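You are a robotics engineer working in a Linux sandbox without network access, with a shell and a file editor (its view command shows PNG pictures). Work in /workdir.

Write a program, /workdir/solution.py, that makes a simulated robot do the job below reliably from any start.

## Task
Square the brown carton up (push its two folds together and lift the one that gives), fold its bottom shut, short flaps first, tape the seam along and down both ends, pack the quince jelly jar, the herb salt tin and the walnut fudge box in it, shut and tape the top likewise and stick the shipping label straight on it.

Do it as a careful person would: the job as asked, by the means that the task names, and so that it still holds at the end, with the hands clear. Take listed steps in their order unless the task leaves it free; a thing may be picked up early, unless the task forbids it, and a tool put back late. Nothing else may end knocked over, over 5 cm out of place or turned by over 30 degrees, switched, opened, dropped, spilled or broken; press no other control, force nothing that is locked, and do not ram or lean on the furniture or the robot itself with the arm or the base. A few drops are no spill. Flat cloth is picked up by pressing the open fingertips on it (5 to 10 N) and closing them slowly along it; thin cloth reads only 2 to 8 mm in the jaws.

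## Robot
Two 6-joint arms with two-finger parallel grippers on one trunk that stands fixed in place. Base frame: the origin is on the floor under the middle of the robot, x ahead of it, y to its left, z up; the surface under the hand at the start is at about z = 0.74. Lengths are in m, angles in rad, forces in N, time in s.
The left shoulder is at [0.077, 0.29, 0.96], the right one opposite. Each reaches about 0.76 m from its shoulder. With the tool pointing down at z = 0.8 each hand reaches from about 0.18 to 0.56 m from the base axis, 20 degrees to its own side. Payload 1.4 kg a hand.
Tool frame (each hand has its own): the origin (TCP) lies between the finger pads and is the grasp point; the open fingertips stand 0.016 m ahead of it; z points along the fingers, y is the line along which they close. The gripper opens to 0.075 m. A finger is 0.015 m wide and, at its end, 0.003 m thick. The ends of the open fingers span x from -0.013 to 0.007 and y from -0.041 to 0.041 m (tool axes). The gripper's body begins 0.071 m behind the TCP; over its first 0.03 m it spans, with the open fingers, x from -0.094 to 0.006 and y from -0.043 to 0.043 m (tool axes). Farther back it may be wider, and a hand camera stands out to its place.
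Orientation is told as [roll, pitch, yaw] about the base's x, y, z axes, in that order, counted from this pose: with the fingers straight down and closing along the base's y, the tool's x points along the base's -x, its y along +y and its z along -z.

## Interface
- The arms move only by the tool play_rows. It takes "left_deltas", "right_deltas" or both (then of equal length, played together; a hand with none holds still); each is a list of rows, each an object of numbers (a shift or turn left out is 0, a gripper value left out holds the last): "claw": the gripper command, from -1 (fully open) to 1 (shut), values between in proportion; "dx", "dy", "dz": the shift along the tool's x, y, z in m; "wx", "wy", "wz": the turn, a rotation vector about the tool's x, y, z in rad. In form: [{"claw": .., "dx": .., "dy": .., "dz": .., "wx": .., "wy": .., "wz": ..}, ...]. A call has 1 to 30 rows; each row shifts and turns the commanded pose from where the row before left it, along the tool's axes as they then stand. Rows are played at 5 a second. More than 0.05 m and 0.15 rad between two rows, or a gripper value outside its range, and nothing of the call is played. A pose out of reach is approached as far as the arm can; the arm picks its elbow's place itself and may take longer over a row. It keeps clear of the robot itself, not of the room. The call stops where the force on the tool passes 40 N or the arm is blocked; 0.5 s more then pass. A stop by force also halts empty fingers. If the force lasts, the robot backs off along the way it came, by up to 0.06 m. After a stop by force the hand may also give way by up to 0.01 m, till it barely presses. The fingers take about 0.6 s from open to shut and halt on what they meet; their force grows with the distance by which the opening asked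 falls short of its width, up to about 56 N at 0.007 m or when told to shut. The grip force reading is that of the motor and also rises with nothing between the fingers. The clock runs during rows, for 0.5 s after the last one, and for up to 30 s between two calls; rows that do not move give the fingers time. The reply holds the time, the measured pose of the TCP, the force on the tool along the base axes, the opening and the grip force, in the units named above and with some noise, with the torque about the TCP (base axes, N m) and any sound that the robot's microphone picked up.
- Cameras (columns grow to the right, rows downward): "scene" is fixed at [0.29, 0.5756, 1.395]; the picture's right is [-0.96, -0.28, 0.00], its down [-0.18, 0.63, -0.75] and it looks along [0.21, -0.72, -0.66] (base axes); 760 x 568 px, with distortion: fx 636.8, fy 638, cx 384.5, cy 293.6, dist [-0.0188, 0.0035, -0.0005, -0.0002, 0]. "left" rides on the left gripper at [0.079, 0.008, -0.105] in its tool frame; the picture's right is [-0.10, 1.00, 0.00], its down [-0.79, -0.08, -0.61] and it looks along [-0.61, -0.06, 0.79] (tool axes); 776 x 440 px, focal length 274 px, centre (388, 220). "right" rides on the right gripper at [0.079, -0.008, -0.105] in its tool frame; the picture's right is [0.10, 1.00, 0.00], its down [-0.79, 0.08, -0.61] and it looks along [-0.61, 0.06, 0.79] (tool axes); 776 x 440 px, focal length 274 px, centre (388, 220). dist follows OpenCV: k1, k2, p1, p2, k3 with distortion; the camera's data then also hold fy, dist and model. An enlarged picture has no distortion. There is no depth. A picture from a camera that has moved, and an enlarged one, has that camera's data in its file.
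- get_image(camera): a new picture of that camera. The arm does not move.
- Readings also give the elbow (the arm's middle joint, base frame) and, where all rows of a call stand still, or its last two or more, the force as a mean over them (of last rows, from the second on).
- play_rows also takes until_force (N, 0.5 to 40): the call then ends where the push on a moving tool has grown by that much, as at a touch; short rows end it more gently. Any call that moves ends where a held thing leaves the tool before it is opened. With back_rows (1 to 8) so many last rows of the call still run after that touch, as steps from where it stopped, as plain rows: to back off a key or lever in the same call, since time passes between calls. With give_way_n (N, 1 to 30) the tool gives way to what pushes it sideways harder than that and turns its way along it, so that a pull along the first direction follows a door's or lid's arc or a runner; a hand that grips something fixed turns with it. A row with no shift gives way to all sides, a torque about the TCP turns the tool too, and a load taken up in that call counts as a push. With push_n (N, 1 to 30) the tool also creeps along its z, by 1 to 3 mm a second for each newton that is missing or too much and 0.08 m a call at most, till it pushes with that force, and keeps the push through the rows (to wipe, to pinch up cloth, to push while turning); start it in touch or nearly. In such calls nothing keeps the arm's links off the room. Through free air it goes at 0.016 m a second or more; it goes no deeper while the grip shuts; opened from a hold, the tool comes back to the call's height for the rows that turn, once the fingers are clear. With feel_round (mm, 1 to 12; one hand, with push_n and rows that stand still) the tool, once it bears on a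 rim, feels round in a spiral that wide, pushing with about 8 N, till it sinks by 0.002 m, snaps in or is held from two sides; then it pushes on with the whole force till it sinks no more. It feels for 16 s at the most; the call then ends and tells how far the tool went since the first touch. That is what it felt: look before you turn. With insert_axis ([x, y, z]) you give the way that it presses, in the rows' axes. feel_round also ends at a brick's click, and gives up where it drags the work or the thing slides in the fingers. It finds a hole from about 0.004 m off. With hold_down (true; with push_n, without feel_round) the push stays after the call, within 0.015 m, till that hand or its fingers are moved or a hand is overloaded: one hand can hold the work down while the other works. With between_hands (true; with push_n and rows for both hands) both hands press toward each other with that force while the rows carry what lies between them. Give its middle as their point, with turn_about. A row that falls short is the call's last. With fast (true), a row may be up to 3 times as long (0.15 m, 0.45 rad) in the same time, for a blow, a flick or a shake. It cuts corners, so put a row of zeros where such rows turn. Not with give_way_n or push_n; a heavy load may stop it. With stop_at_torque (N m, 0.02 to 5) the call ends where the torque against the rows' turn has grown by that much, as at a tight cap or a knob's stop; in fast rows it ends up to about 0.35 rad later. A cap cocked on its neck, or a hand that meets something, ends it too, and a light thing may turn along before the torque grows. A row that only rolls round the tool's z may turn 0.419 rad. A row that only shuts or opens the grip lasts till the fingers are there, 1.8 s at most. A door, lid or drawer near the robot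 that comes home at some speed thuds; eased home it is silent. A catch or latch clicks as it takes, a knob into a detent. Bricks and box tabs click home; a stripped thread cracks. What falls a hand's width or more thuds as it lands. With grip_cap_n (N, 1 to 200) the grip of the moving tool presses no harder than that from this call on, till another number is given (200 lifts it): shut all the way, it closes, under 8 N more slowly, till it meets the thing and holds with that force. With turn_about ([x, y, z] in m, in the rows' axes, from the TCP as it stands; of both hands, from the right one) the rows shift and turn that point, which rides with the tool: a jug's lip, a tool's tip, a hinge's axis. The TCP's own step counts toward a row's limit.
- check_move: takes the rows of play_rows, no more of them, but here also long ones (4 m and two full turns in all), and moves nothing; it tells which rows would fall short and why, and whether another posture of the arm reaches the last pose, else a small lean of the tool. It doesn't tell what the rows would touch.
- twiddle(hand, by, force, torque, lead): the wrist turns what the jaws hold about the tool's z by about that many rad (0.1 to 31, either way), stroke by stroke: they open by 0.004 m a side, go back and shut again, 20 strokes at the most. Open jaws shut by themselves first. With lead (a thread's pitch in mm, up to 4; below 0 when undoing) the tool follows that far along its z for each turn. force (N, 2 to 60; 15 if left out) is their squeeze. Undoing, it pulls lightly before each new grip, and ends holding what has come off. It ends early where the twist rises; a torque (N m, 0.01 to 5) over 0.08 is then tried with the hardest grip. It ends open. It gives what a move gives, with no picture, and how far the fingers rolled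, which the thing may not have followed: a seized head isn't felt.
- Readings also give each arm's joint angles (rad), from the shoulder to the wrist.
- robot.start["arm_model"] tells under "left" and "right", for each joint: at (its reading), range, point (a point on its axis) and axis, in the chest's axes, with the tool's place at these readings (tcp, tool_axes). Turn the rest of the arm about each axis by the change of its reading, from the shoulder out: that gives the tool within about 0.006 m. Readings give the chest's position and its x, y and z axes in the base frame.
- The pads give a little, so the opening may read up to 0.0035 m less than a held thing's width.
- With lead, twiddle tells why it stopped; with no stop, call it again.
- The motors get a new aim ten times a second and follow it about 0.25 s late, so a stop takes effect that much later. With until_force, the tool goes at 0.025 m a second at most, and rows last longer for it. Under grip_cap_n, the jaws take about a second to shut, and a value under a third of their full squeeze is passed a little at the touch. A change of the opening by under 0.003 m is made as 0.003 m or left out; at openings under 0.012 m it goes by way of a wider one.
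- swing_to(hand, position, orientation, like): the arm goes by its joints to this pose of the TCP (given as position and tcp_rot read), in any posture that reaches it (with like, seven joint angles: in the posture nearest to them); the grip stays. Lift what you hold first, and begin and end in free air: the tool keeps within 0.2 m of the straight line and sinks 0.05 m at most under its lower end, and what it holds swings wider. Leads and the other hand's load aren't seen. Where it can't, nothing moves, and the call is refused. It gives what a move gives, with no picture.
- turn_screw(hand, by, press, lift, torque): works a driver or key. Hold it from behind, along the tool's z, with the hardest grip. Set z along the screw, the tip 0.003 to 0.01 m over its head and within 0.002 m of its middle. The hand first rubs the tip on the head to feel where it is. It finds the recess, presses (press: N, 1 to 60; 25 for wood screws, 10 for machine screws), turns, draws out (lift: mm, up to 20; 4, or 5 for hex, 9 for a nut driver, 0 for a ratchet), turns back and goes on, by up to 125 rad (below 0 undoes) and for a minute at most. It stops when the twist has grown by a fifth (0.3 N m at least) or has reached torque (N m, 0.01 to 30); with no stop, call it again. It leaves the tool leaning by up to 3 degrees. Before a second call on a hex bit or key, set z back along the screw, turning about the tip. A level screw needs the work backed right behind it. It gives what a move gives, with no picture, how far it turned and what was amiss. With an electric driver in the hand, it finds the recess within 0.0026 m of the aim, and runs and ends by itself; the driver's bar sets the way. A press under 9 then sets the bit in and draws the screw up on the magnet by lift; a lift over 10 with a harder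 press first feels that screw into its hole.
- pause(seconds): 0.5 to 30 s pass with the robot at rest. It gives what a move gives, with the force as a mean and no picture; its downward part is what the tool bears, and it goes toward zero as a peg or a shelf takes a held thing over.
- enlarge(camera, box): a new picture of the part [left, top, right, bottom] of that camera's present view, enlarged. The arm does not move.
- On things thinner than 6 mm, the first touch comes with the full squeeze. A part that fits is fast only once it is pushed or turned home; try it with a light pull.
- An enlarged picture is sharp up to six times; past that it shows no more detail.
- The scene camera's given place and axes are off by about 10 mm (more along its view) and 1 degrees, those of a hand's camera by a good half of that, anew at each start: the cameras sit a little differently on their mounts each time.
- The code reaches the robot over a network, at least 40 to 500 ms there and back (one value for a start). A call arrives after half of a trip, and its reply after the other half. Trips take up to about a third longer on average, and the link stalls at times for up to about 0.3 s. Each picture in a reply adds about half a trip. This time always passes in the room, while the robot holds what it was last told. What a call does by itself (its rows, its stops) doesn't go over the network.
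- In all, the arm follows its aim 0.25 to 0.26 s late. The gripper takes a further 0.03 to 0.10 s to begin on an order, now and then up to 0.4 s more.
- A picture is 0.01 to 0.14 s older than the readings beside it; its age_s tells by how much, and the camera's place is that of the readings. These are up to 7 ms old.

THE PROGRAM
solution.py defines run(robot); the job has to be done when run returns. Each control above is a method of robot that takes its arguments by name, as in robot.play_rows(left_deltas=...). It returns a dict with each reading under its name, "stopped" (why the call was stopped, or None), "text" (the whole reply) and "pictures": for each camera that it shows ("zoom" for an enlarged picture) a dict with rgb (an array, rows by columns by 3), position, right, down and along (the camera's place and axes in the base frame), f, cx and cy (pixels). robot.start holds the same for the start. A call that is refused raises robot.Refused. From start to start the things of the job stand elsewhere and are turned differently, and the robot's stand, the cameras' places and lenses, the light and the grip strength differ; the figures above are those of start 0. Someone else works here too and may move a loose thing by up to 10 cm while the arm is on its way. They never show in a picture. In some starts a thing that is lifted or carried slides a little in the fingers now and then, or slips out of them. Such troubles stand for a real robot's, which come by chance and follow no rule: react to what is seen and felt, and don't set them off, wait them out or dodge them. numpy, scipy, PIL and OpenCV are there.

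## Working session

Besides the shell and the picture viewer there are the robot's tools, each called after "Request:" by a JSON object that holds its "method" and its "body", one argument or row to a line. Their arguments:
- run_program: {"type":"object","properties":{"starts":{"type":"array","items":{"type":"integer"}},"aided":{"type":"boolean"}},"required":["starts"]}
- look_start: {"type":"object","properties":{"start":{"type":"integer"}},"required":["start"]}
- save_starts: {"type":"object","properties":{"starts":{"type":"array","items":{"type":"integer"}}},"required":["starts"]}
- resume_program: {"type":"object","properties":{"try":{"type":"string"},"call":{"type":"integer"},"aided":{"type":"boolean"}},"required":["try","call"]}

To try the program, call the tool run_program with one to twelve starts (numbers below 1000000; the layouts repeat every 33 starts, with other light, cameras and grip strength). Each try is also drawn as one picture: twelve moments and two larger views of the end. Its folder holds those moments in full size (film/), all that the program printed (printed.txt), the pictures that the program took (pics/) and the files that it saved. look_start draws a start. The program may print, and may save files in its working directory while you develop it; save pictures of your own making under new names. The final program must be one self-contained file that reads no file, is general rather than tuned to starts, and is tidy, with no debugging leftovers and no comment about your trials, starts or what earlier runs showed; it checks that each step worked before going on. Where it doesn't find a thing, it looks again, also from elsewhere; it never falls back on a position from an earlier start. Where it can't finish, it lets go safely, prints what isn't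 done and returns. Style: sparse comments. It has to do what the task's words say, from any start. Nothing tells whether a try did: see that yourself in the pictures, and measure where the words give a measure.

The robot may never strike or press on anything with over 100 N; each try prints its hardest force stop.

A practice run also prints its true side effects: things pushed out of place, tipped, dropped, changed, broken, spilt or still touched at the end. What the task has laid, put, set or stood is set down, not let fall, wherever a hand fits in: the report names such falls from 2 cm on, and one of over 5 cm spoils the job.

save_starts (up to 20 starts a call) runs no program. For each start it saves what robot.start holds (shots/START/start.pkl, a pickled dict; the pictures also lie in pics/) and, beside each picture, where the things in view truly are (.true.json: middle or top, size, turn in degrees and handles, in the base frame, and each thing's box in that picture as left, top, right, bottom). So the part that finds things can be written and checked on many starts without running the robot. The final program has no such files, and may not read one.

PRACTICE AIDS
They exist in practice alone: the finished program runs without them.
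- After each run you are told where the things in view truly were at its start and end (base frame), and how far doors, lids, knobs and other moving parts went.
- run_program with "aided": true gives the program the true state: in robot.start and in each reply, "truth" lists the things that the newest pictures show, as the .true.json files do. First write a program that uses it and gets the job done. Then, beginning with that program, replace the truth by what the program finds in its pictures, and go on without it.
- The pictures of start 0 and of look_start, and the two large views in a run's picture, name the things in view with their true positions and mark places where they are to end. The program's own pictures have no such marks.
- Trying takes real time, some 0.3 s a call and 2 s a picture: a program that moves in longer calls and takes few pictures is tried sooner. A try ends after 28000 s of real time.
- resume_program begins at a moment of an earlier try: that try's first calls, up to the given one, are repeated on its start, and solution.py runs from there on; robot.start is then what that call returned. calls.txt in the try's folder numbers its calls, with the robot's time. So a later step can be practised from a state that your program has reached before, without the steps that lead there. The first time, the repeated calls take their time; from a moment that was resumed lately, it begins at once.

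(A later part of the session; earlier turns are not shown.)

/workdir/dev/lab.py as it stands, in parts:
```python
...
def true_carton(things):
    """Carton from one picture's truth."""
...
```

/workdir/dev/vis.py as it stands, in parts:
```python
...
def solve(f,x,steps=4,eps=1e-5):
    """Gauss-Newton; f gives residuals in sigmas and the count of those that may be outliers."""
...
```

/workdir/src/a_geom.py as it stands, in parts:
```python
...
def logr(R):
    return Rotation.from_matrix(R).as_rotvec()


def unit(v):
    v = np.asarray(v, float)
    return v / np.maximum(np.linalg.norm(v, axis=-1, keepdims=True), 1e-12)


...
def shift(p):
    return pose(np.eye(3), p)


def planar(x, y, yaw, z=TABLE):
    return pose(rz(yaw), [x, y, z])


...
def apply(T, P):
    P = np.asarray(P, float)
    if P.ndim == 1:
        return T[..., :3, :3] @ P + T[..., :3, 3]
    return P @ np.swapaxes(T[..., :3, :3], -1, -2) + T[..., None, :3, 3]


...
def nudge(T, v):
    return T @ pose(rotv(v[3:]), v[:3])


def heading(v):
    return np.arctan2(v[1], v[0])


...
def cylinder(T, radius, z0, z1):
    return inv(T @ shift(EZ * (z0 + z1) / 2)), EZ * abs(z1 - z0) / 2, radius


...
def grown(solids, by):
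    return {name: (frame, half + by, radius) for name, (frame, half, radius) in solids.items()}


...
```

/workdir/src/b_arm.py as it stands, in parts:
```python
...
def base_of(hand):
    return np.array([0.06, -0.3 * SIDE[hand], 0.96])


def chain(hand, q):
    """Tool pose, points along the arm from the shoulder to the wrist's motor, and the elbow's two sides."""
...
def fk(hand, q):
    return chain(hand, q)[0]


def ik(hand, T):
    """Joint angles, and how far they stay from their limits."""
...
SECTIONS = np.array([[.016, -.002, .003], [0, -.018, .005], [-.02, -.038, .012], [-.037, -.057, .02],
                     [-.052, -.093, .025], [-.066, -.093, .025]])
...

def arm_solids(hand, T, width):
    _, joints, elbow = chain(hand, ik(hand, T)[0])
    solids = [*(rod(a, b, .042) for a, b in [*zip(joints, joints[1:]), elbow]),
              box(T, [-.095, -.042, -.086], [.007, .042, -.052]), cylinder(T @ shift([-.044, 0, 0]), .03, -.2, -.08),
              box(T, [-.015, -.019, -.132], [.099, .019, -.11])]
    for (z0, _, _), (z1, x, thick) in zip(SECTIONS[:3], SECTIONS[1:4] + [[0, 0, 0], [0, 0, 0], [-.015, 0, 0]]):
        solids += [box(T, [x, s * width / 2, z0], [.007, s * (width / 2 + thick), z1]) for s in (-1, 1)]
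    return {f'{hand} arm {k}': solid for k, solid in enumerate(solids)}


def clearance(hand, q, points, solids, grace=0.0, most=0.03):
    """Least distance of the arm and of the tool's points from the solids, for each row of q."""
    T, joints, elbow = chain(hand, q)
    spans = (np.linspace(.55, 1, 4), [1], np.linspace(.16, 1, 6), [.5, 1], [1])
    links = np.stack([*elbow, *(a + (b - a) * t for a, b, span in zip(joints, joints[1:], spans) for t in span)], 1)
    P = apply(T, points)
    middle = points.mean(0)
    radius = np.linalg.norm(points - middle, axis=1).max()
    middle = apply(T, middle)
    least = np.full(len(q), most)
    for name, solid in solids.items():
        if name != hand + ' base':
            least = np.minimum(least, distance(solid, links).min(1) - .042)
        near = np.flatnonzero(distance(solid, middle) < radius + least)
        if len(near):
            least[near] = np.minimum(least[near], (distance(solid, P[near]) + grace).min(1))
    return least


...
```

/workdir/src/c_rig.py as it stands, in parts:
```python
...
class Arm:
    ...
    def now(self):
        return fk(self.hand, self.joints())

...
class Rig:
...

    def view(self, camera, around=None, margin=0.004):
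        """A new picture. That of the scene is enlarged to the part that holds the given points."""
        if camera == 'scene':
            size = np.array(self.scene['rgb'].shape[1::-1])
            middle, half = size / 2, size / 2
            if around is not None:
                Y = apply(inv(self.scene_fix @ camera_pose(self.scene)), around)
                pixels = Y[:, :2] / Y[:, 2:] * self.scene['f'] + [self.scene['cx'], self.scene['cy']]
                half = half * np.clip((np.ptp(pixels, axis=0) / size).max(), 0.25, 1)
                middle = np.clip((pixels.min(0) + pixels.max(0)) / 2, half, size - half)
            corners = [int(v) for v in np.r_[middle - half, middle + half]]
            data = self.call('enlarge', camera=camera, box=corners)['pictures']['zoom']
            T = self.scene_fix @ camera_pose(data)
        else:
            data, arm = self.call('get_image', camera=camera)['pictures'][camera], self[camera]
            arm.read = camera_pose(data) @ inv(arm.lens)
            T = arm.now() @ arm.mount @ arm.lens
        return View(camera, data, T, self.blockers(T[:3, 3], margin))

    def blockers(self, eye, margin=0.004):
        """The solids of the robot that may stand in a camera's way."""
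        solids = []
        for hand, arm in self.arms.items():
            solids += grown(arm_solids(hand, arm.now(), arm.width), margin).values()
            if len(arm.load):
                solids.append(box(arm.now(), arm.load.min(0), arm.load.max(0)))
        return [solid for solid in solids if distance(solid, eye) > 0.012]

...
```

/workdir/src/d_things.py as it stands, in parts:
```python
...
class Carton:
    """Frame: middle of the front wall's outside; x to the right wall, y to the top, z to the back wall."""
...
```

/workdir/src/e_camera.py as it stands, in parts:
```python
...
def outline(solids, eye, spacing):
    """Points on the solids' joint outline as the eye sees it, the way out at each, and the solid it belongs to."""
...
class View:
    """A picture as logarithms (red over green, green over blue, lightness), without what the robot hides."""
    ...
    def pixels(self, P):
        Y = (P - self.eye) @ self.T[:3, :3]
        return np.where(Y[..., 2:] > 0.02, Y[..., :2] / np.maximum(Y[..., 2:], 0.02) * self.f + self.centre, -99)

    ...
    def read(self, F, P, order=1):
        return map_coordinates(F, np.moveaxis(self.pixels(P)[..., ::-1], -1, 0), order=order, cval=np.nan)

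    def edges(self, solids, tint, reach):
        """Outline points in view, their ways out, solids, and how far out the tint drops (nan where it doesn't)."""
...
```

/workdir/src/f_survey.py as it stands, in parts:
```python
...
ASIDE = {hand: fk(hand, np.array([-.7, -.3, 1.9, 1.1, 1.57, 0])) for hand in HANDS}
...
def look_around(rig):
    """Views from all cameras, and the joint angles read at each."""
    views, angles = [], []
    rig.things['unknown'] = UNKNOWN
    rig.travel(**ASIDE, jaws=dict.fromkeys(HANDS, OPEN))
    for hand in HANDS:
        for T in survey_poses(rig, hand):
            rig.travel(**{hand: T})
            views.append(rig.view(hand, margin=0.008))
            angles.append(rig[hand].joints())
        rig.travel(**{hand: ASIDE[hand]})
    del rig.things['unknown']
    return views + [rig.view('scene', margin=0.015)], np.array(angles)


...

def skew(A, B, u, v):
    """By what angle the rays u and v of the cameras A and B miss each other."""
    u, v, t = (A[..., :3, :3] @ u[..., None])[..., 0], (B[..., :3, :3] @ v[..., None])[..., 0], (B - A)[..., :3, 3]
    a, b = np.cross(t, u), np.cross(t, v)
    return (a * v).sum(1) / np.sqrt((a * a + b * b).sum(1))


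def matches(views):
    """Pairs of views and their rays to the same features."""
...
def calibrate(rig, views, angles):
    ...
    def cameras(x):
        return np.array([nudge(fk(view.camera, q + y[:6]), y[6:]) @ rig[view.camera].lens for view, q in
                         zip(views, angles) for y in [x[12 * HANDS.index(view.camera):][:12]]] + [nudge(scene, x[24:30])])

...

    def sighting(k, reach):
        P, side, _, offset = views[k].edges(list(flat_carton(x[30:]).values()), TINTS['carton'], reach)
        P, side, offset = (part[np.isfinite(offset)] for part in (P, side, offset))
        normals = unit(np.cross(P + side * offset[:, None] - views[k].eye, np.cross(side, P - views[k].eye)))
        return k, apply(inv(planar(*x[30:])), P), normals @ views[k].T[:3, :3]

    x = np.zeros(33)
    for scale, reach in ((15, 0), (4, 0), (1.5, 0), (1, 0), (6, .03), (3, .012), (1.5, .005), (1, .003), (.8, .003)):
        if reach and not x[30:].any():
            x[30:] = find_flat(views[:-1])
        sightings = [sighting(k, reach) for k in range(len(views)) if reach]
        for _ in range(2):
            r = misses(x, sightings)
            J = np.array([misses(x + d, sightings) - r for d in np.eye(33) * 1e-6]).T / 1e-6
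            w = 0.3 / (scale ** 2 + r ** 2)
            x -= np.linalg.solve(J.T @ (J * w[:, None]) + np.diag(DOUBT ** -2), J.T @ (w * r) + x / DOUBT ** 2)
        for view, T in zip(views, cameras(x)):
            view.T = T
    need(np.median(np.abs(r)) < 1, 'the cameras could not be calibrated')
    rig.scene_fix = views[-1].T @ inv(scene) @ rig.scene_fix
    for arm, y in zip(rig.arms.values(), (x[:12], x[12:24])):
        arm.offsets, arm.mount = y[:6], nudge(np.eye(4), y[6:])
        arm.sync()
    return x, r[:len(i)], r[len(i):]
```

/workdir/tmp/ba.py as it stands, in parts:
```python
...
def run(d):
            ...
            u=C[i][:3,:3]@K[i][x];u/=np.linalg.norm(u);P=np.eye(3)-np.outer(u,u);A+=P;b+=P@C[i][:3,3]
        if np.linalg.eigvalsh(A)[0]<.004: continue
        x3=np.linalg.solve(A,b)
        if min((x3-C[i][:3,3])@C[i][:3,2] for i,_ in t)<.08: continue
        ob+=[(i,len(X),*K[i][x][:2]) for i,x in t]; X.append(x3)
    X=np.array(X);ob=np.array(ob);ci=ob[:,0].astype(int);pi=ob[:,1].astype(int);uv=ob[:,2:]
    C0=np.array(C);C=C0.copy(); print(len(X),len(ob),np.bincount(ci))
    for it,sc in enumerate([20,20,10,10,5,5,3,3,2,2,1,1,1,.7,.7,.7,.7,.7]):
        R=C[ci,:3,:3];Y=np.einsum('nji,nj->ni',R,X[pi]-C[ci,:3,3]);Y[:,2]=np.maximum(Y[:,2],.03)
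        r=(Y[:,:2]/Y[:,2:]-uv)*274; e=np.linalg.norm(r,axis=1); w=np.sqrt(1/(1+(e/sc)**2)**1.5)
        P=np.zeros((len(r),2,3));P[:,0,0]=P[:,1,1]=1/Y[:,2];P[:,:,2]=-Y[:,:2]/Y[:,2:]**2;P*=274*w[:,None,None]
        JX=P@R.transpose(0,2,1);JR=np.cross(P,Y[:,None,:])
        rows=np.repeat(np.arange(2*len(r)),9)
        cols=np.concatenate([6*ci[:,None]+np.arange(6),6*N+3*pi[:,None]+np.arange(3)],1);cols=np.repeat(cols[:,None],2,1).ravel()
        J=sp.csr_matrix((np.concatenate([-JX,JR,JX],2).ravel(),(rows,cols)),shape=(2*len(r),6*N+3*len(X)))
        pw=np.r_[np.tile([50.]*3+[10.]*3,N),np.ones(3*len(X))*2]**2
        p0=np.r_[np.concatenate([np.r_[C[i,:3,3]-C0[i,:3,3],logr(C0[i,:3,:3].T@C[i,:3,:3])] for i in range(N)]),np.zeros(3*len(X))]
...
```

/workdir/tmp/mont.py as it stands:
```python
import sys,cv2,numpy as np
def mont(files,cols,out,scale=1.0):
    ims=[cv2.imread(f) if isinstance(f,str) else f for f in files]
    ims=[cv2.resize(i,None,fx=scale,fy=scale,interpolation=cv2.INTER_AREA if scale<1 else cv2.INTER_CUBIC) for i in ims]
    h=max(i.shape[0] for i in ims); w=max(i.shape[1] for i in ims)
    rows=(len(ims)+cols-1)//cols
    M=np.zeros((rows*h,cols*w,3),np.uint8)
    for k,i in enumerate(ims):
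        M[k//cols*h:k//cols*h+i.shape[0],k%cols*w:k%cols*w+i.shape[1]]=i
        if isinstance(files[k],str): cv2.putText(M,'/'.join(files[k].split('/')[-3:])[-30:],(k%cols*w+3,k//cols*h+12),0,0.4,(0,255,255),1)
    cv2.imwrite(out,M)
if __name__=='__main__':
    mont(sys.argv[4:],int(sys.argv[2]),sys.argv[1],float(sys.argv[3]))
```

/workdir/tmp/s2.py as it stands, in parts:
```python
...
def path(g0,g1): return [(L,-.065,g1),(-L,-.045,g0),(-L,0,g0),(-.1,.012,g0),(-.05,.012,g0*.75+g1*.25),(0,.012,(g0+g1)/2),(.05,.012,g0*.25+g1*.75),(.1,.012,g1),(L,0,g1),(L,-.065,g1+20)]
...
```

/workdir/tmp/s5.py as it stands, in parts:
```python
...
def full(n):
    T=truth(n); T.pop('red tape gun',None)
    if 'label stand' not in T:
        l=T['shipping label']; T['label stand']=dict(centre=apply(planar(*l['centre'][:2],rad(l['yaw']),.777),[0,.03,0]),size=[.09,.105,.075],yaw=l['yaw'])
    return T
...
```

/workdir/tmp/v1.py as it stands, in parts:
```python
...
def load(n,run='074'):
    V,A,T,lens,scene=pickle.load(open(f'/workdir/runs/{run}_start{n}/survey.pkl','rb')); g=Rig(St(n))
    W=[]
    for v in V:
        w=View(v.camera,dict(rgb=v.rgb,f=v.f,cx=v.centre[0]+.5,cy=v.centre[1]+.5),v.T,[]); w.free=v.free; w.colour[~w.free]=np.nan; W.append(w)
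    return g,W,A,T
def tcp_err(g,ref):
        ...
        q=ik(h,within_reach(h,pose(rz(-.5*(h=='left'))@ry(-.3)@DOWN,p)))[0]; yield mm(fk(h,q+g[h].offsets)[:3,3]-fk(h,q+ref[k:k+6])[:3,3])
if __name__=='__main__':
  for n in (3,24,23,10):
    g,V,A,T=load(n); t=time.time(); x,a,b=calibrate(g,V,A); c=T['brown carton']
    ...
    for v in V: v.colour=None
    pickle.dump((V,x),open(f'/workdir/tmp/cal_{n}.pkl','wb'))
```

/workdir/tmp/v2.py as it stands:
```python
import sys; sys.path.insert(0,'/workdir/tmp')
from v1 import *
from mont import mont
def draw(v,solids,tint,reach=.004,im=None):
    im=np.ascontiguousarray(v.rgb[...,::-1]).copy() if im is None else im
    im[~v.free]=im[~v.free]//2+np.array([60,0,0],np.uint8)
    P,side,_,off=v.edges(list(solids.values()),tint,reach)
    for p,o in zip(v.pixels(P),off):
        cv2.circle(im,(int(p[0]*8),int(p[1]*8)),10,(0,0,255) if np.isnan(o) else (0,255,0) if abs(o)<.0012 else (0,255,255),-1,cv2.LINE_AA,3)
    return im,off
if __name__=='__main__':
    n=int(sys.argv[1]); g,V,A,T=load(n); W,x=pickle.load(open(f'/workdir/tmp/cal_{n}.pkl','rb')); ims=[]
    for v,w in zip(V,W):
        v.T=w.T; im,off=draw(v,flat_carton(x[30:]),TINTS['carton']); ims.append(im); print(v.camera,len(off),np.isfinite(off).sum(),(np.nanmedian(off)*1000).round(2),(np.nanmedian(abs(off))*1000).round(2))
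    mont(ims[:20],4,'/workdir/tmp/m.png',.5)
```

View /workdir/tmp/m.png

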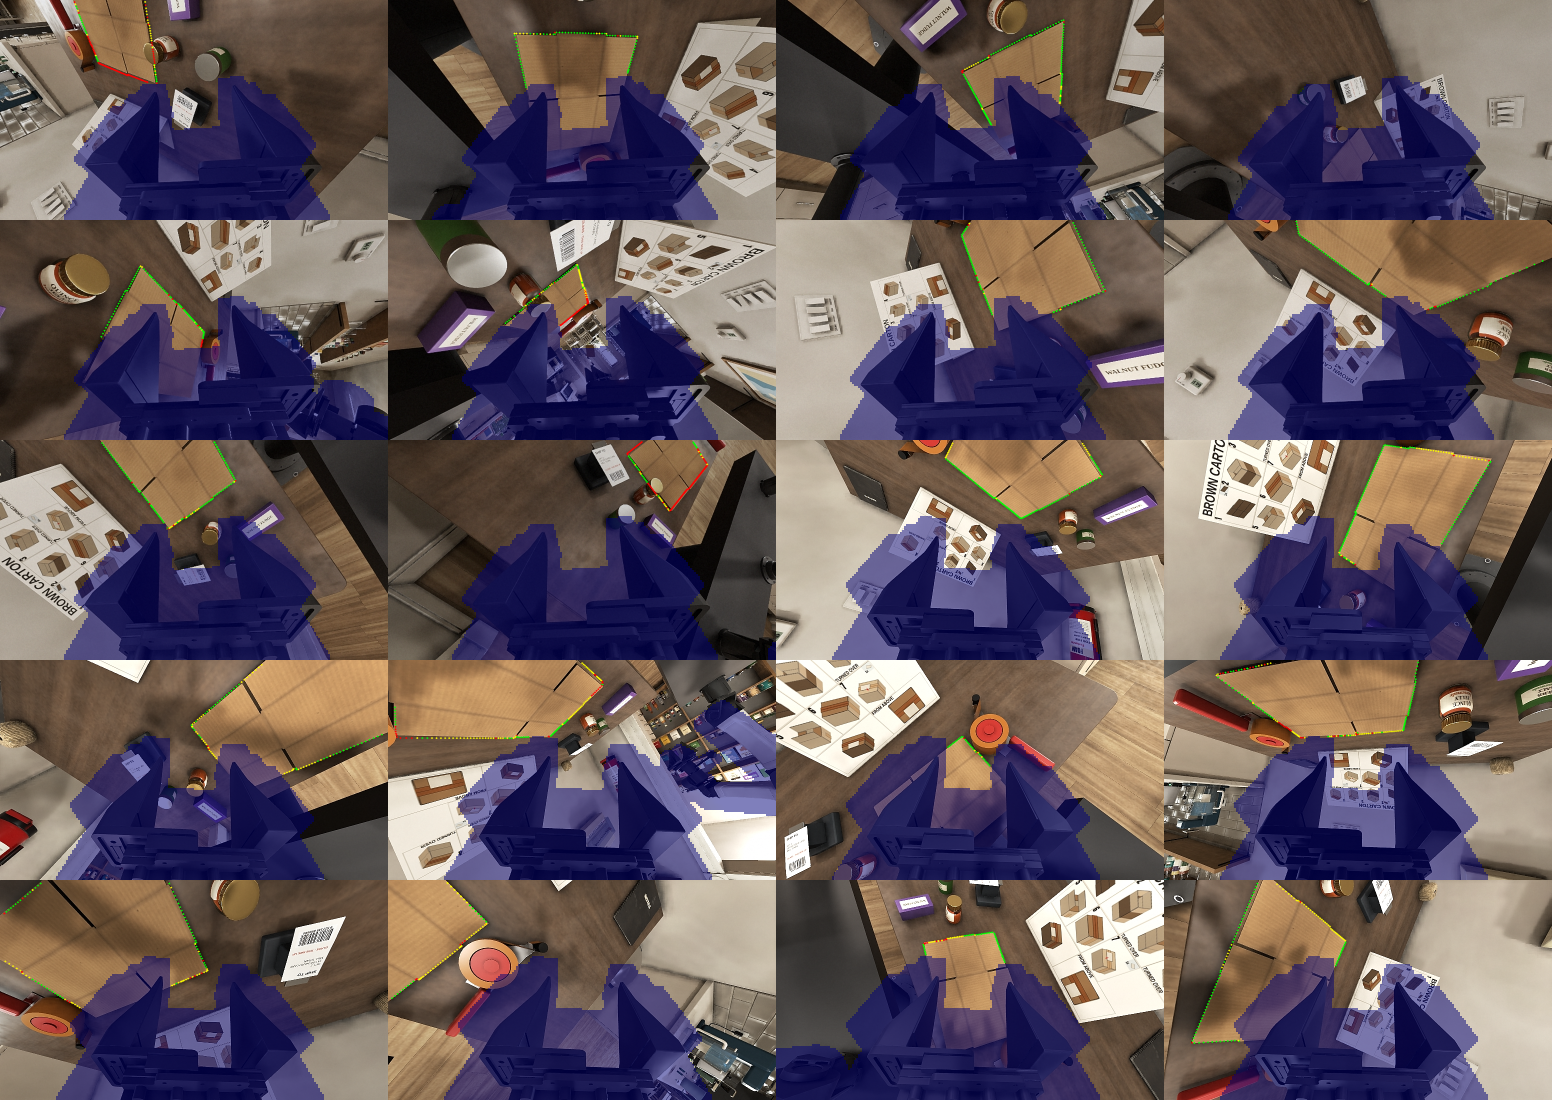

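```bash
cd /workdir; python - <<'E'
s=open('/workdir/src/b_arm.py').read()
old=s[s.index("def arm_solids"):s.index("def clearance")]
new='''def arm_solids(hand, T, width, cuts=(.016, 0, -.02, -.052)):
    _, joints, elbow = chain(hand, ik(hand, T)[0])
    solids = [*(rod(a, b, .042) for a, b in [*zip(joints, joints[1:]), elbow]),
              box(T, [-.095, -.042, -.086], [.007, .042, cuts[-1]]), box(T, [-.015, -.019, -.132], [.099, .019, -.11]),
              cylinder(T @ shift([-.044, 0, 0]), .03, -.2, -.08)]
    for z0, z1 in zip(cuts, cuts[1:]):
        x, thick = (np.interp(-max(z1, z0 - 0.017), -SECTIONS[:, 0], SECTIONS[:, k]) for k in (1, 2))
        solids += [box(T, [x, s * width / 2, z0], [.007, s * (width / 2 + thick), z1]) for s in (-1, 1)]
    return {f'{hand} arm {k}': solid for k, solid in enumerate(solids)}


'''
s=s.replace(old,new); open('/workdir/src/b_arm.py','w').write(s)
s=open('/workdir/src/c_rig.py').read()
s=s.replace("grown(arm_solids(hand, arm.now(), arm.width), margin)","grown(arm_solids(hand, arm.now(), arm.width, np.linspace(.016, -.06, 12)), margin)").replace("margin=0.004","margin=0.002")
open('/workdir/src/c_rig.py','w').write(s)
s=open('/workdir/src/f_survey.py').read()
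s=s.replace("margin=0.008","margin=0.004")
s=s.replace("((15, 0), (4, 0), (1.5, 0), (1, 0), (6, .03), (3, .012), (1.5, .005), (1, .003), (.8, .003))","ROUNDS")
s=s.replace("def skew(","ROUNDS = ((15, 0), (5, 0), (3, 0), (8, .03), (6, .02), (4, .012), (2, .008), (1.2, .004), (.8, .003))\n\n\ndef skew(")
s=s.replace("        for view, T in zip(views, cameras(x)):","        if globals().get('VERB'): print(scale,reach,np.median(abs(r[:len(i)])).round(2),len(r)-len(i),np.median(abs(r[len(i):])).round(2),deg(x[:6]).round(1),deg(x[12:18]).round(1),x[30:])\n        for view, T in zip(views, cameras(x)):")
open('/workdir/src/f_survey.py','w').write(s)
s=open('/workdir/tmp/v1.py').read()
s=s.replace("""    for v in V:
        w=View(v.camera,dict(rgb=v.rgb,f=v.f,cx=v.centre[0]+.5,cy=v.centre[1]+.5),v.T,[]); w.free=v.free; w.colour[~w.free]=np.nan; W.append(w)
""","""    for v,q in zip(V,[*A,None]):
        for h in HANDS: g[h].read=fk(h,q) if h==v.camera else ASIDE[h]
        W.append(View(v.camera,dict(rgb=v.rgb,f=v.f,cx=v.centre[0]+.5,cy=v.centre[1]+.5),v.T,g.blockers(v.eye,.015 if q is None else .004)))
""").replace("for n in (3,24,23,10):","lab.VERB=len(sys.argv)>1\n  for n in map(int,sys.argv[1:] or (3,24,23,10)):")
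open('/workdir/tmp/v1.py','w').write(s)
E
python tmp/v1.py 10 2>&1 | grep -v -i "warn\|ret = \|return"; python tmp/v1.py | grep -v "^  "
```

```text
15 0 1.72 0 nan [-0.6  0.8  1.2  2.8  1.2  1.6] [-0.1 -0.1 -0.   0.3 -1.6  3.3] [0. 0. 0.]
5 0 0.54 0 nan [-1.2  0.9  1.2  3.2  1.2  1.8] [ 0.5  0.2  0.1  0.  -1.7  3.4] [0. 0. 0.]
3 0 0.45 0 nan [-1.5  1.   1.   3.6  1.1  1.9] [ 0.7  0.3  0.  -0.1 -1.6  3.4] [0. 0. 0.]
8 0.03 0.62 2140 0.8 [-1.7  0.5  1.   3.6  0.9  1.9] [ 0.4 -0.2  0.1 -0.1 -1.5  3. ] [ 0.384 -0.133 -1.681]
6 0.02 0.58 2290 0.68 [-1.7  0.5  1.   3.7  0.9  1.9] [ 0.6 -0.2  0.2 -0.2 -1.5  3.1] [ 0.383 -0.131 -1.679]
4 0.012 0.55 2324 0.63 [-1.7  0.6  0.9  3.8  0.9  1.9] [ 0.7 -0.1  0.2 -0.1 -1.5  3.2] [ 0.383 -0.13  -1.679]
2 0.008 0.53 2291 0.56 [-1.8  0.5  1.   3.8  0.9  1.8] [ 0.8 -0.1  0.1 -0.1 -1.6  3.2] [ 0.383 -0.13  -1.678]
1.2 0.004 0.47 1993 0.43 [-1.7  0.6  0.8  4.   1.   1.7] [ 0.8 -0.2  0.1 -0.  -1.6  3.2] [ 0.383 -0.129 -1.679]
0.8 0.003 0.45 1736 0.35 [-1.7  0.6  0.8  4.   1.1  1.6] [ 0.8 -0.1  0.   0.  -1.6  3.3] [ 0.383 -0.129 -1.679]
10 8s 1388 1736 0.45 0.35 carton err [-7.3 12.3] 1.8
    [-1.7   0.56  0.83  4.05  1.07  1.62] [-6.2 -1.1 -0. ] [-0.12 -0.59 -0.02]
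    [ 0.82 -0.15  0.02  0.01 -1.6   3.27] [ 7.5 -4.9 -3.3] [-0.28 -0.2   0.08]
    [-3.1 -0.2  0.6] [-0.31 -0.97 -0.5 ]
3 9s 2051 1761 0.57 0.37 carton err [-1.2 -0.5] -0.08
[-1  0 -3] [ 0 -3  2] [ 0 -1 -3] [ 0 -3  3]
24 9s 1775 1653 0.49 0.34 carton err [-1.9  3.3] 0.47
23 9s 1574 1963 0.56 0.34 carton err [-4.5  5.6] 0.03
10 10s 1388 1736 0.45 0.35 carton err [-7.3 12.3] 1.8
```

```bash
cd /workdir; cat > tmp/v3.py <<'E'
import sys; sys.path.insert(0,'/workdir/tmp')
from v1 import *
def free_ba(V,C0):
    i,j,u,v=matches(V); N=len(V); I=np.eye(6)*1e-6; S=list(Carton(C0,FLAT).solids().values()); T0=np.array([w.T for w in V])
    for scale,reach in ((6,.025),(4,.015),(2,.008),(1,.004),(.6,.003),(.5,.003)):
        sg=[]
        for k,w in enumerate(V):
            P,side,_,off=w.edges(S,TINTS['carton'],reach); ok=np.isfinite(off); P,side,off=P[ok],side[ok],off[ok]
            sg.append((np.full(len(P),k),P,unit(np.cross(P+side*off[:,None]-w.eye,np.cross(side,P-w.eye)))@w.T[:3,:3]))
        kk,P,nn=(np.concatenate(c) for c in zip(*sg))
        def f(C): return np.r_[skew(C[i],C[j],u,v)*274,(unit(np.einsum('nji,nj->ni',C[kk,:3,:3],P-C[kk,:3,3]))*nn).sum(1)*274]
        for _ in range(3):
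            C=np.array([w.T for w in V]); r=f(C); J=[]
            for k in range(N):
                for d in I: D=C.copy(); D[k]=nudge(C[k],d); J.append((f(D)-r)*1e6)
            J=np.array(J).T; w=1/(scale**2+r*r); w[len(i):]*=.3; pr=np.tile([.02]*3+[.05]*3,N)**-2.
            H=J.T@(J*w[:,None])+np.diag(pr); d=-np.linalg.solve(H,J.T@(w*r))
            for k in range(N): V[k].T=nudge(C[k],d[6*k:6*k+6])
    print('  free',np.median(abs(r[:len(i)])).round(2),np.median(abs(r[len(i):])).round(2),len(r)-len(i),np.sqrt(np.diag(np.linalg.inv(H))).reshape(-1,6)[:,:3].max(1).round(4)*1000)
    return np.array([w.T for w in V]),H
if __name__=='__main__':
  for n in (3,24,23,10):
    g,V,A,T=load(n); W,x=pickle.load(open(f'/workdir/tmp/cal_{n}.pkl','rb')); c=true_carton(list(T.values())); C0=planar(*c.frame[:2,3],heading(c.frame[:3,0])); print(n,C0[:2,3],deg(heading(C0[:3,0])).round(2))
    for v,w in zip(V,W): v.T=C0@inv(planar(*x[30:]))@w.T
    C,H=free_ba(V[:-1],C0); pickle.dump((C,H,A,{h:g[h].lens for h in HANDS}),open(f'/workdir/tmp/free_{n}.pkl','wb'))
E
python tmp/v3.py
```

```text
3 [ 0.445 -0.167] -90.0
  free 0.24 0.21 2157 [1.4 0.7 0.9 2.8 0.8 1.  0.8 0.7 0.9 7.2 1.5 0.9 4.  1.1 0.9 0.6 1.2 4.5 1.1 0.9]
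24 [ 0.422 -0.152] -167.85
  free 0.23 0.2 1858 [ 1.2  0.9  1.2  1.8  0.9  1.3  1.   0.6  1.   3.1  0.9  0.9  0.9  0.8  1.2  0.7  1.2 20.   0.9  1. ]
23 [ 0.543 -0.111] -108.06
  free 0.23 0.2 2261 [1.5 0.6 0.8 1.1 0.6 1.1 0.9 0.8 0.7 2.4 0.8 0.8 0.9 1.8 0.7 1.  0.5 4.7 1.  0.8]
10 [ 0.39  -0.141] -97.85
  free 0.2 0.15 2173 [2.5 0.9 1.2 4.6 0.9 1.1 1.  0.6 0.9 3.6 1.1 0.9 3.3 1.  0.9 0.6 1.  8.8 0.9 1. ]
```

```bash
cd /workdir; cat > tmp/v4.py <<'E'
import sys; sys.path.insert(0,'/workdir/dev')
from lab import *
def torque(h,q):
    def U(q):
        T,J,_=chain(h,q); return 1.2*(J[0][...,2]+J[1][...,2])/2+1.0*(J[1][...,2]+J[3][...,2])/2+.35*J[3][...,2]+.35*J[4][...,2]+.8*apply(T,[-.035,0,-.1])[...,2]
    return (U(q[:,None]+np.eye(6)*1e-6)-U(q)[:,None])*1e6*9.8
def model(h,q,p,prev):
    d=p['off']+0*q
    if 'sag' in p: d=d-p['sag']*torque(h,q)
    if 'gain' in p: d=d+p['gain']*(q-[.3,.2,1.7,.8,1.57,0])
    if 'sin' in p: d=d+p['sin'][:6]*np.sin(q)+p['sin'][6:]*np.cos(q)
    if 'dir' in p: d=d+p['dir']*np.sign(q-prev)
    if 'lash' in p: d=d-p['lash']*np.tanh(torque(h,q)/.1)
    T=fk(h,q+d)
    if 'len' in p:
        J=chain(h,q+d)[1]; T=shift(sum(unit(J[b]-J[a])*l for (a,b),l in zip(((0,1),(1,3),(3,4)),p['len'])))@T
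    if 'base' in p: T=nudge(shift(base_of(h)),p['base'])@shift(-base_of(h))@T
    return nudge(T,p['mount'])
SG=dict(off=rad([1,1,1.5,2,2,4]),mount=np.r_[[.006]*3,rad([.5]*3)],sag=[.01,.005,.005,.02,.02,.05],gain=[.03]*6,sin=[.03]*12,dir=[.01]*6,lash=[.01]*6,len=[.004]*3,base=[.005]*3+[.01]*3)
def run(n,keys,show=False):
    C,H,A,lens=pickle.load(open(f'/workdir/tmp/free_{n}.pkl','rb')); keys=['off','mount']+keys; sg=np.tile(np.concatenate([SG[k] for k in keys]),2); L=np.linalg.cholesky(H).T
    def un(y): return dict(zip(keys,np.split(y,np.cumsum([len(SG[k]) for k in keys])[:-1])))
    def miss(x):
        out=[]
        for k,h in enumerate(HANDS):
            q=A[10*k:10*k+10]; D=inv(C[10*k:10*k+10])@model(h,q,un(np.split(x,2)[k]),np.r_[[[-.7,-.3,1.9,1.1,1.57,0]],q[:-1]])@lens[h]; out.append(np.c_[D[:,:3,3],logr(D[:,:3,:3])])
        return np.vstack(out)
    f=lambda x:np.r_[L@miss(x).ravel(),x/sg]; x=np.zeros(len(sg))
    for _ in range(4):
        r=f(x); J=np.array([f(x+d)-r for d in np.eye(len(x))*1e-6]).T*1e6; x-=np.linalg.lstsq(J,r,rcond=None)[0]
    if show:
        for y in np.split(x,2): print('     ',*[f'{k} {(v*1000).round(1)}' for k,v in un(y).items() if k!='mount'])
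    return round((f(x)**2).sum())
if __name__=='__main__':
  for keys in ([],['sag'],['gain'],['sin'],['dir'],['lash'],['len'],['base'],['sag','gain'],['sag','dir'],['sag','base'],['sag','lash'],['sag','len'],['sag','sin'],['sag','gain','dir','lash','len','base']): print(keys,[run(n,keys) for n in (3,24,23,10)])
E
python tmp/v4.py
```

```text
[] [7439, 5077, 10401, 14869]
['sag'] [5615, 2622, 7422, 7564]
['gain'] [4970, 1771, 7762, 7266]
['sin'] [4017, 1089, 4915, 3948]
['dir'] [5363, 2315, 8324, 10814]
['lash'] [6752, 4190, 9184, 12191]
['len'] [5950, 3061, 8413, 7863]
['base'] [5505, 2008, 5017, 3467]
['sag', 'gain'] [4134, 1496, 6161, 5234]
['sag', 'dir'] [4576, 1131, 6301, 6204]
['sag', 'base'] [3991, 1170, 3884, 2800]
['sag', 'lash'] [5555, 2613, 7185, 6916]
['sag', 'len'] [5411, 2280, 6718, 5953]
['sag', 'sin'] [3714, 851, 4216, 3333]
['sag', 'gain', 'dir', 'lash', 'len', 'base'] [2215, 163, 1727, 756]
```

```bash
cd /workdir; python - <<'E'
s=open('/workdir/tmp/v4.py').read()
s=s.replace("L=np.linalg.cholesky(H).T","L=np.linalg.cholesky(np.linalg.inv(np.linalg.inv(H)+np.diag(np.tile([.0004]*3+[.001]*3,20)**2))).T")
s=s.replace("    return round((f(x)**2).sum())","    if show>1: print(np.c_[miss(x)*1000,A*10].round().astype(int))\n    return round((f(x)**2).sum())")
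s+="  for n in (3,24,23,10): run(n,['sag','gain','dir','lash','len','base'],1)\n"
open('/workdir/tmp/v4.py','w').write(s)
E
python tmp/v4.py | sed 's/  */ /g'
```

```text
[] [2367, 887, 2430, 3018]
['sag'] [2250, 570, 2200, 2322]
['gain'] [2060, 527, 2162, 2252]
['sin'] [1758, 386, 1746, 1550]
['dir'] [2247, 490, 2192, 2805]
['lash'] [2284, 668, 2215, 2623]
['len'] [2158, 706, 2319, 2238]
['base'] [1897, 426, 1614, 1205]
['sag', 'gain'] [1955, 469, 1960, 1863]
['sag', 'dir'] [2133, 383, 2031, 2110]
['sag', 'base'] [1792, 284, 1442, 1010]
['sag', 'lash'] [2246, 553, 2094, 2172]
['sag', 'len'] [2072, 532, 2082, 1811]
['sag', 'sin'] [1656, 354, 1620, 1422]
['sag', 'gain', 'dir', 'lash', 'len', 'base'] [1254, 114, 921, 455]
 off [ 7.2 -3.7 -4.2 2.4 25.6 12.8] sag [ -0. 2.4 0.7 -17.2 -0.8 12.5] gain [ -2.7 -12.8 -0.3 -11.9 -0.2 -2.1] dir [-3.8 -2.6 -4.9 -4.5 -2.1 2.7] lash [-0. -1.2 -0.6 3.3 2.5 1.6] len [-0.6 -0.2 -0.1] base [ -1.6 -3.3 -8.1 -0.4 -21. -2.4]
 off [ -8.1 40.1 -54.5 -14.9 -19.7 -99.9] sag [ -0. -5.1 9.1 0.3 36.8 -28.2] gain [-5.5 28.4 12. 11.7 17.5 -3.1] dir [ 2. 8.5 1.4 0.9 -0.3 -0.8] lash [-0. 13.2 -8. 1.3 3.3 -2.6] len [-10.2 -8.4 -6.9] base [ 3.4 5.3 -7.1 2.8 -20.1 -2.7]
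 off [ 1.7 6.5 18.4 -18.2 14.7 9.6] sag [ -0. 0.9 -0.1 -11.4 -13.8 9.8] gain [ 0.9 0.4 -3.2 -12.4 -8.9 0.8] dir [-2.3 -1.6 1.6 1.1 -3.3 -2.8] lash [-0. 2.1 2.7 5.1 -0.2 -0.1] len [-0.5 1.5 1.4] base [ -2.1 2.4 0.2 -5.2 -20.6 -0.6]
 off [ -5.6 9.8 0.7 -1.1 -22.7 33.2] sag [ 0. -0.3 -1. 9.7 8.8 5.5] gain [-0.7 6. 1.6 -5.7 -1.2 0.3] dir [-2.4 1.1 -0.9 -0. -2. -1.5] lash [0. 3.2 0.1 0.3 0.6 1.7] len [-2.1 -0.8 -0.6] base [ -1.4 -1.2 -2.4 -8.9 -17. -1.8]
 off [-10.9 -2.6 14. 20.6 -38.9 -54. ] sag [ -0. 0.7 1.6 -15. 20.7 11.5] gain [ 3. -8.8 -10.9 -20.2 1.2 -0.2] dir [-3.4 -2.5 -0.9 0.9 -1.7 -1.6] lash [ 0. -0.9 2. 1.4 -0.2 -0.7] len [-0.7 1. 0.8] base [ 4.7 -2.7 -4.8 -0.3 -23.9 3.6]
 off [ 0.5 -70.4 2.5 -23.4 -24.1 79.2] sag [ -0. 15.8 -0.5 5.3 48.7 -16.8] gain [ 2.2 -77.1 33.7 37.1 39.2 0.3] dir [-3.9 -7.6 -1.3 -0.8 -4.4 -2.5] lash [ 0. -23.1 0.4 8.2 10.4 -9.6] len [-7.1 -7.3 3.6] base [ 9.4 -4.6 2.8 -10.8 -2.6 0.2]
 off [ 4. 4.8 8. 75.3 18.3 38.1] sag [-0. 2.7 -0.9 -6.3 12.4 16.7] gain [ 2.7 -11.4 -0.5 -9.9 -0.4 0.4] dir [-2.8 -3.4 -0.3 1.1 -0.5 -0.9] lash [-0. 1.6 1.2 4.6 2. 5.8] len [ 0.9 0.3 -1.1] base [ 16.5 1.2 -10.4 -9.2 -30. -1.3]
 off [-10. 32.7 -23.7 15.7 -19.1 53.3] sag [ 0. -4.2 -2.5 -5.3 17.4 15.1] gain [ -5.7 9.7 2.7 -16.8 26.8 0.3] dir [-2. 9.4 2.5 1.7 -1.4 -0.5] lash [-0. 10.7 -3.5 4.3 6.2 6.6] len [-8.3 -8. 2.7] base [ 2. 0.8 -4.9 0.4 -5.6 -3.3]
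```

```bash
cd /workdir; cat > tmp/v5.py <<'E'
import sys; sys.path.insert(0,'/workdir/tmp')
from v4 import *
def run(n,keys,show=False):
    C,H,A,lens=pickle.load(open(f'/workdir/tmp/free_{n}.pkl','rb')); keys=['off','mount']+keys; sg=np.r_[np.tile(np.concatenate([SG[k] for k in keys]),2),[.03]*6]
    def un(y): return dict(zip(keys,np.split(y,np.cumsum([len(SG[k]) for k in keys])[:-1])))
    def miss(x):
        out=[]; W=shift([.45,-.15,.74])@nudge(np.eye(4),x[-6:])@shift([-.45,.15,-.74])
        for k,h in enumerate(HANDS):
            q=A[10*k:10*k+10]; D=inv(W@C[10*k:10*k+10])@model(h,q,un(np.split(x[:-6],2)[k]),np.r_[[[-.7,-.3,1.9,1.1,1.57,0]],q[:-1]])@lens[h]; out.append(np.c_[D[:,:3,3],logr(D[:,:3,:3])])
        return np.vstack(out)
    x=np.zeros(len(sg)); fl=np.tile([.0006]*3+[.0015]*3,(20,1))
    for it in range(7):
        e=np.sqrt(((miss(x)/fl)**2).mean(1,keepdims=True)); L=np.linalg.cholesky(np.linalg.inv(np.linalg.inv(H)+np.diag((fl*np.maximum(1,e/2)).ravel()**2))).T
        f=lambda x:np.r_[L@miss(x).ravel(),x/sg]
        r=f(x); J=np.array([f(x+d)-r for d in np.eye(len(x))*1e-6]).T*1e6; x-=np.linalg.lstsq(J,r,rcond=None)[0]
    M=miss(x)
    if show:
        for y in np.split(x[:-6],2): print('     ',*[f'{k} {(v*1000).round().astype(int)}' for k,v in un(y).items()])
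        print('   world',(x[-6:]*1000).round(1))
    if show>1: print(*[f'{a:.1f}/{b:.0f}' for a,b in zip(np.linalg.norm(M[:,:3],axis=1)*1000,np.linalg.norm(M[:,3:],axis=1)*1000)])
    return f'{(f(x)**2).sum():.0f}:{np.median(np.linalg.norm(M[:,:3],axis=1))*1000:.1f}/{np.median(np.linalg.norm(M[:,3:],axis=1))*1000:.1f}'
if __name__=='__main__':
  for keys in ([],['sag'],['gain'],['dir'],['lash'],['len'],['base'],['sag','dir'],['lash','dir'],['sag','dir','gain']): print(keys,[run(n,keys) for n in (3,24,23,10)])
  for n in (3,24,23,10): run(n,['sag','dir'],2)
E
python tmp/v5.py | sed 's/  */ /g'
```

```text
[] ['226:3.4/6.4', '241:2.3/6.7', '242:1.9/5.4', '225:2.8/7.2']
['sag'] ['206:2.8/5.2', '171:2.1/4.3', '200:1.8/3.3', '186:2.8/6.6']
['gain'] ['190:3.4/4.7', '171:2.1/4.2', '180:1.6/3.7', '173:2.6/5.2']
['dir'] ['161:2.7/6.4', '162:2.1/4.4', '205:1.8/4.6', '184:2.6/5.2']
['lash'] ['220:3.2/6.0', '190:1.8/4.7', '212:1.8/4.9', '174:2.7/5.1']
['len'] ['228:2.7/6.1', '239:2.1/7.1', '235:1.9/5.7', '220:2.6/7.1']
['base'] ['226:2.5/5.9', '183:1.8/5.1', '225:1.7/4.9', '206:1.9/6.1']
['sag', 'dir'] ['142:2.1/5.3', '100:1.3/3.0', '148:1.6/2.5', '150:2.1/4.4']
['lash', 'dir'] ['139:2.2/4.9', '114:1.5/2.9', '161:1.5/4.0', '141:2.2/4.0']
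['sag', 'dir', 'gain'] ['135:2.0/4.1', '84:1.2/2.4', '118:1.5/1.8', '134:1.8/4.2']
 off [ 9 13 -5 -7 27 16] mount [-5 3 7 -5 -1 -1] sag [ 0 1 0 8 15 47] dir [-4 -3 -5 -3 -2 0]
 off [ 4 14 -30 3 -24 -91] mount [ 0 -5 1 1 0 -1] sag [ 0 0 4 2 15 11] dir [-3 1 -3 -3 -1 -1]
 world [-3.6 3.2 -4.3 3.3 27.1 5.1]
5.3/8 1.1/2 1.8/2 7.6/10 0.7/1 1.4/3 1.6/2 1.6/2 2.6/5 78.3/24 5.5/6 1.2/2 25.0/71 2.5/5 3.0/3 0.4/1 2.2/5 10.7/15 2.0/6 1.9/5
 off [ -3 0 24 -14 14 9] mount [ 1 4 6 -4 -5 0] sag [ 0 2 -2 12 17 -9] dir [-2 -3 0 0 -2 -3]
 off [ -4 13 -6 -5 -22 31] mount [-2 4 5 0 4 0] sag [ 0 0 1 9 22 17] dir [-2 0 -2 -1 -2 -2]
 world [-3. 4. -5. 6.2 22.2 4.9]
2.1/1 0.9/3 1.1/3 6.7/3 2.1/5 1.4/5 2.1/3 1.1/3 1.0/2 17.0/25 1.2/1 1.0/1 2.3/4 1.5/3 2.7/5 0.8/3 0.7/3 6.7/14 1.1/1 0.7/2
 off [-21 -2 29 11 -38 -57] mount [ -8 -2 0 1 -10 1] sag [ 0 1 -1 8 24 -5] dir [-2 -2 -1 -1 -1 -3]
 off [ 2 3 2 -1 -23 76] mount [-2 -4 -6 3 12 2] sag [ 0 1 2 9 29 -23] dir [-3 -3 -2 -1 -1 -2]
 world [-7.6 7.4 -4.7 3.4 24.5 4.4]
3.3/7 1.3/1 1.3/4 2.1/3 1.0/2 4.7/4 0.5/2 0.5/1 0.8/1 6.6/3 1.4/2 2.5/3 1.8/4 2.2/5 2.8/7 0.9/2 1.0/1 44.7/40 2.0/1 1.1/2
 off [-27 9 13 69 18 36] mount [-6 -1 -2 2 -8 0] sag [ 0 1 0 10 15 53] dir [-3 -3 -2 -1 -1 0]
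 off [ 20 6 -3 -6 -27 59] mount [ 6 -5 -5 -6 2 1] sag [ 0 1 1 4 15 -6] dir [-4 -2 -2 -1 -1 -1]
 world [-10.1 15. -3.7 6.1 26.9 31.4]
3.5/2 2.0/4 1.7/5 6.1/8 0.4/2 6.2/11 0.8/0 0.9/1 1.3/4 2.6/4 3.4/6 2.8/4 18.0/49 1.3/4 11.4/23 1.6/2 1.6/6 7.3/20 2.2/4 0.4/1
```

```bash
cd /workdir; cat > tmp/v6.py <<'E'
import sys; sys.path.insert(0,'/workdir/tmp')
from v2 import *
g,V,A,T=load(3); C=pickle.load(open('/workdir/tmp/free_3.pkl','rb'))[0]; C0=planar(.445,-.167,-np.pi/2); ims=[]
for k,p in ((7,[0,-.125,.005]),(11,[.04,-.125,.005]),(15,[.04,-.125,.005]),(16,[.25,-.1,.005]),(7,[-.105,-.1,.005]),(19,[.04,-.125,.005]),(4,[-.105,-.1,.005]),(11,[.25,.1,.005])):
    v=V[k]; v.T=C[k]; u=v.pixels(apply(C0,p)); M=np.array([[6,0,190-6*u[0]],[0,6,140-6*u[1]]]); im=cv2.warpAffine(np.ascontiguousarray(v.rgb[...,::-1]),M,(380,280),flags=cv2.INTER_CUBIC)
    P=outline(list(Carton(C0,FLAT).solids().values()),v.eye,.006)[0]
    for q in v.pixels(P)@M[:,:2].T+M[:,2]: cv2.circle(im,(int(q[0]),int(q[1])),2,(0,255,0),-1)
    ims.append(im)
mont(ims,4,'/workdir/tmp/m.png')
E
python tmp/v6.py
```

```text
(no output)
```

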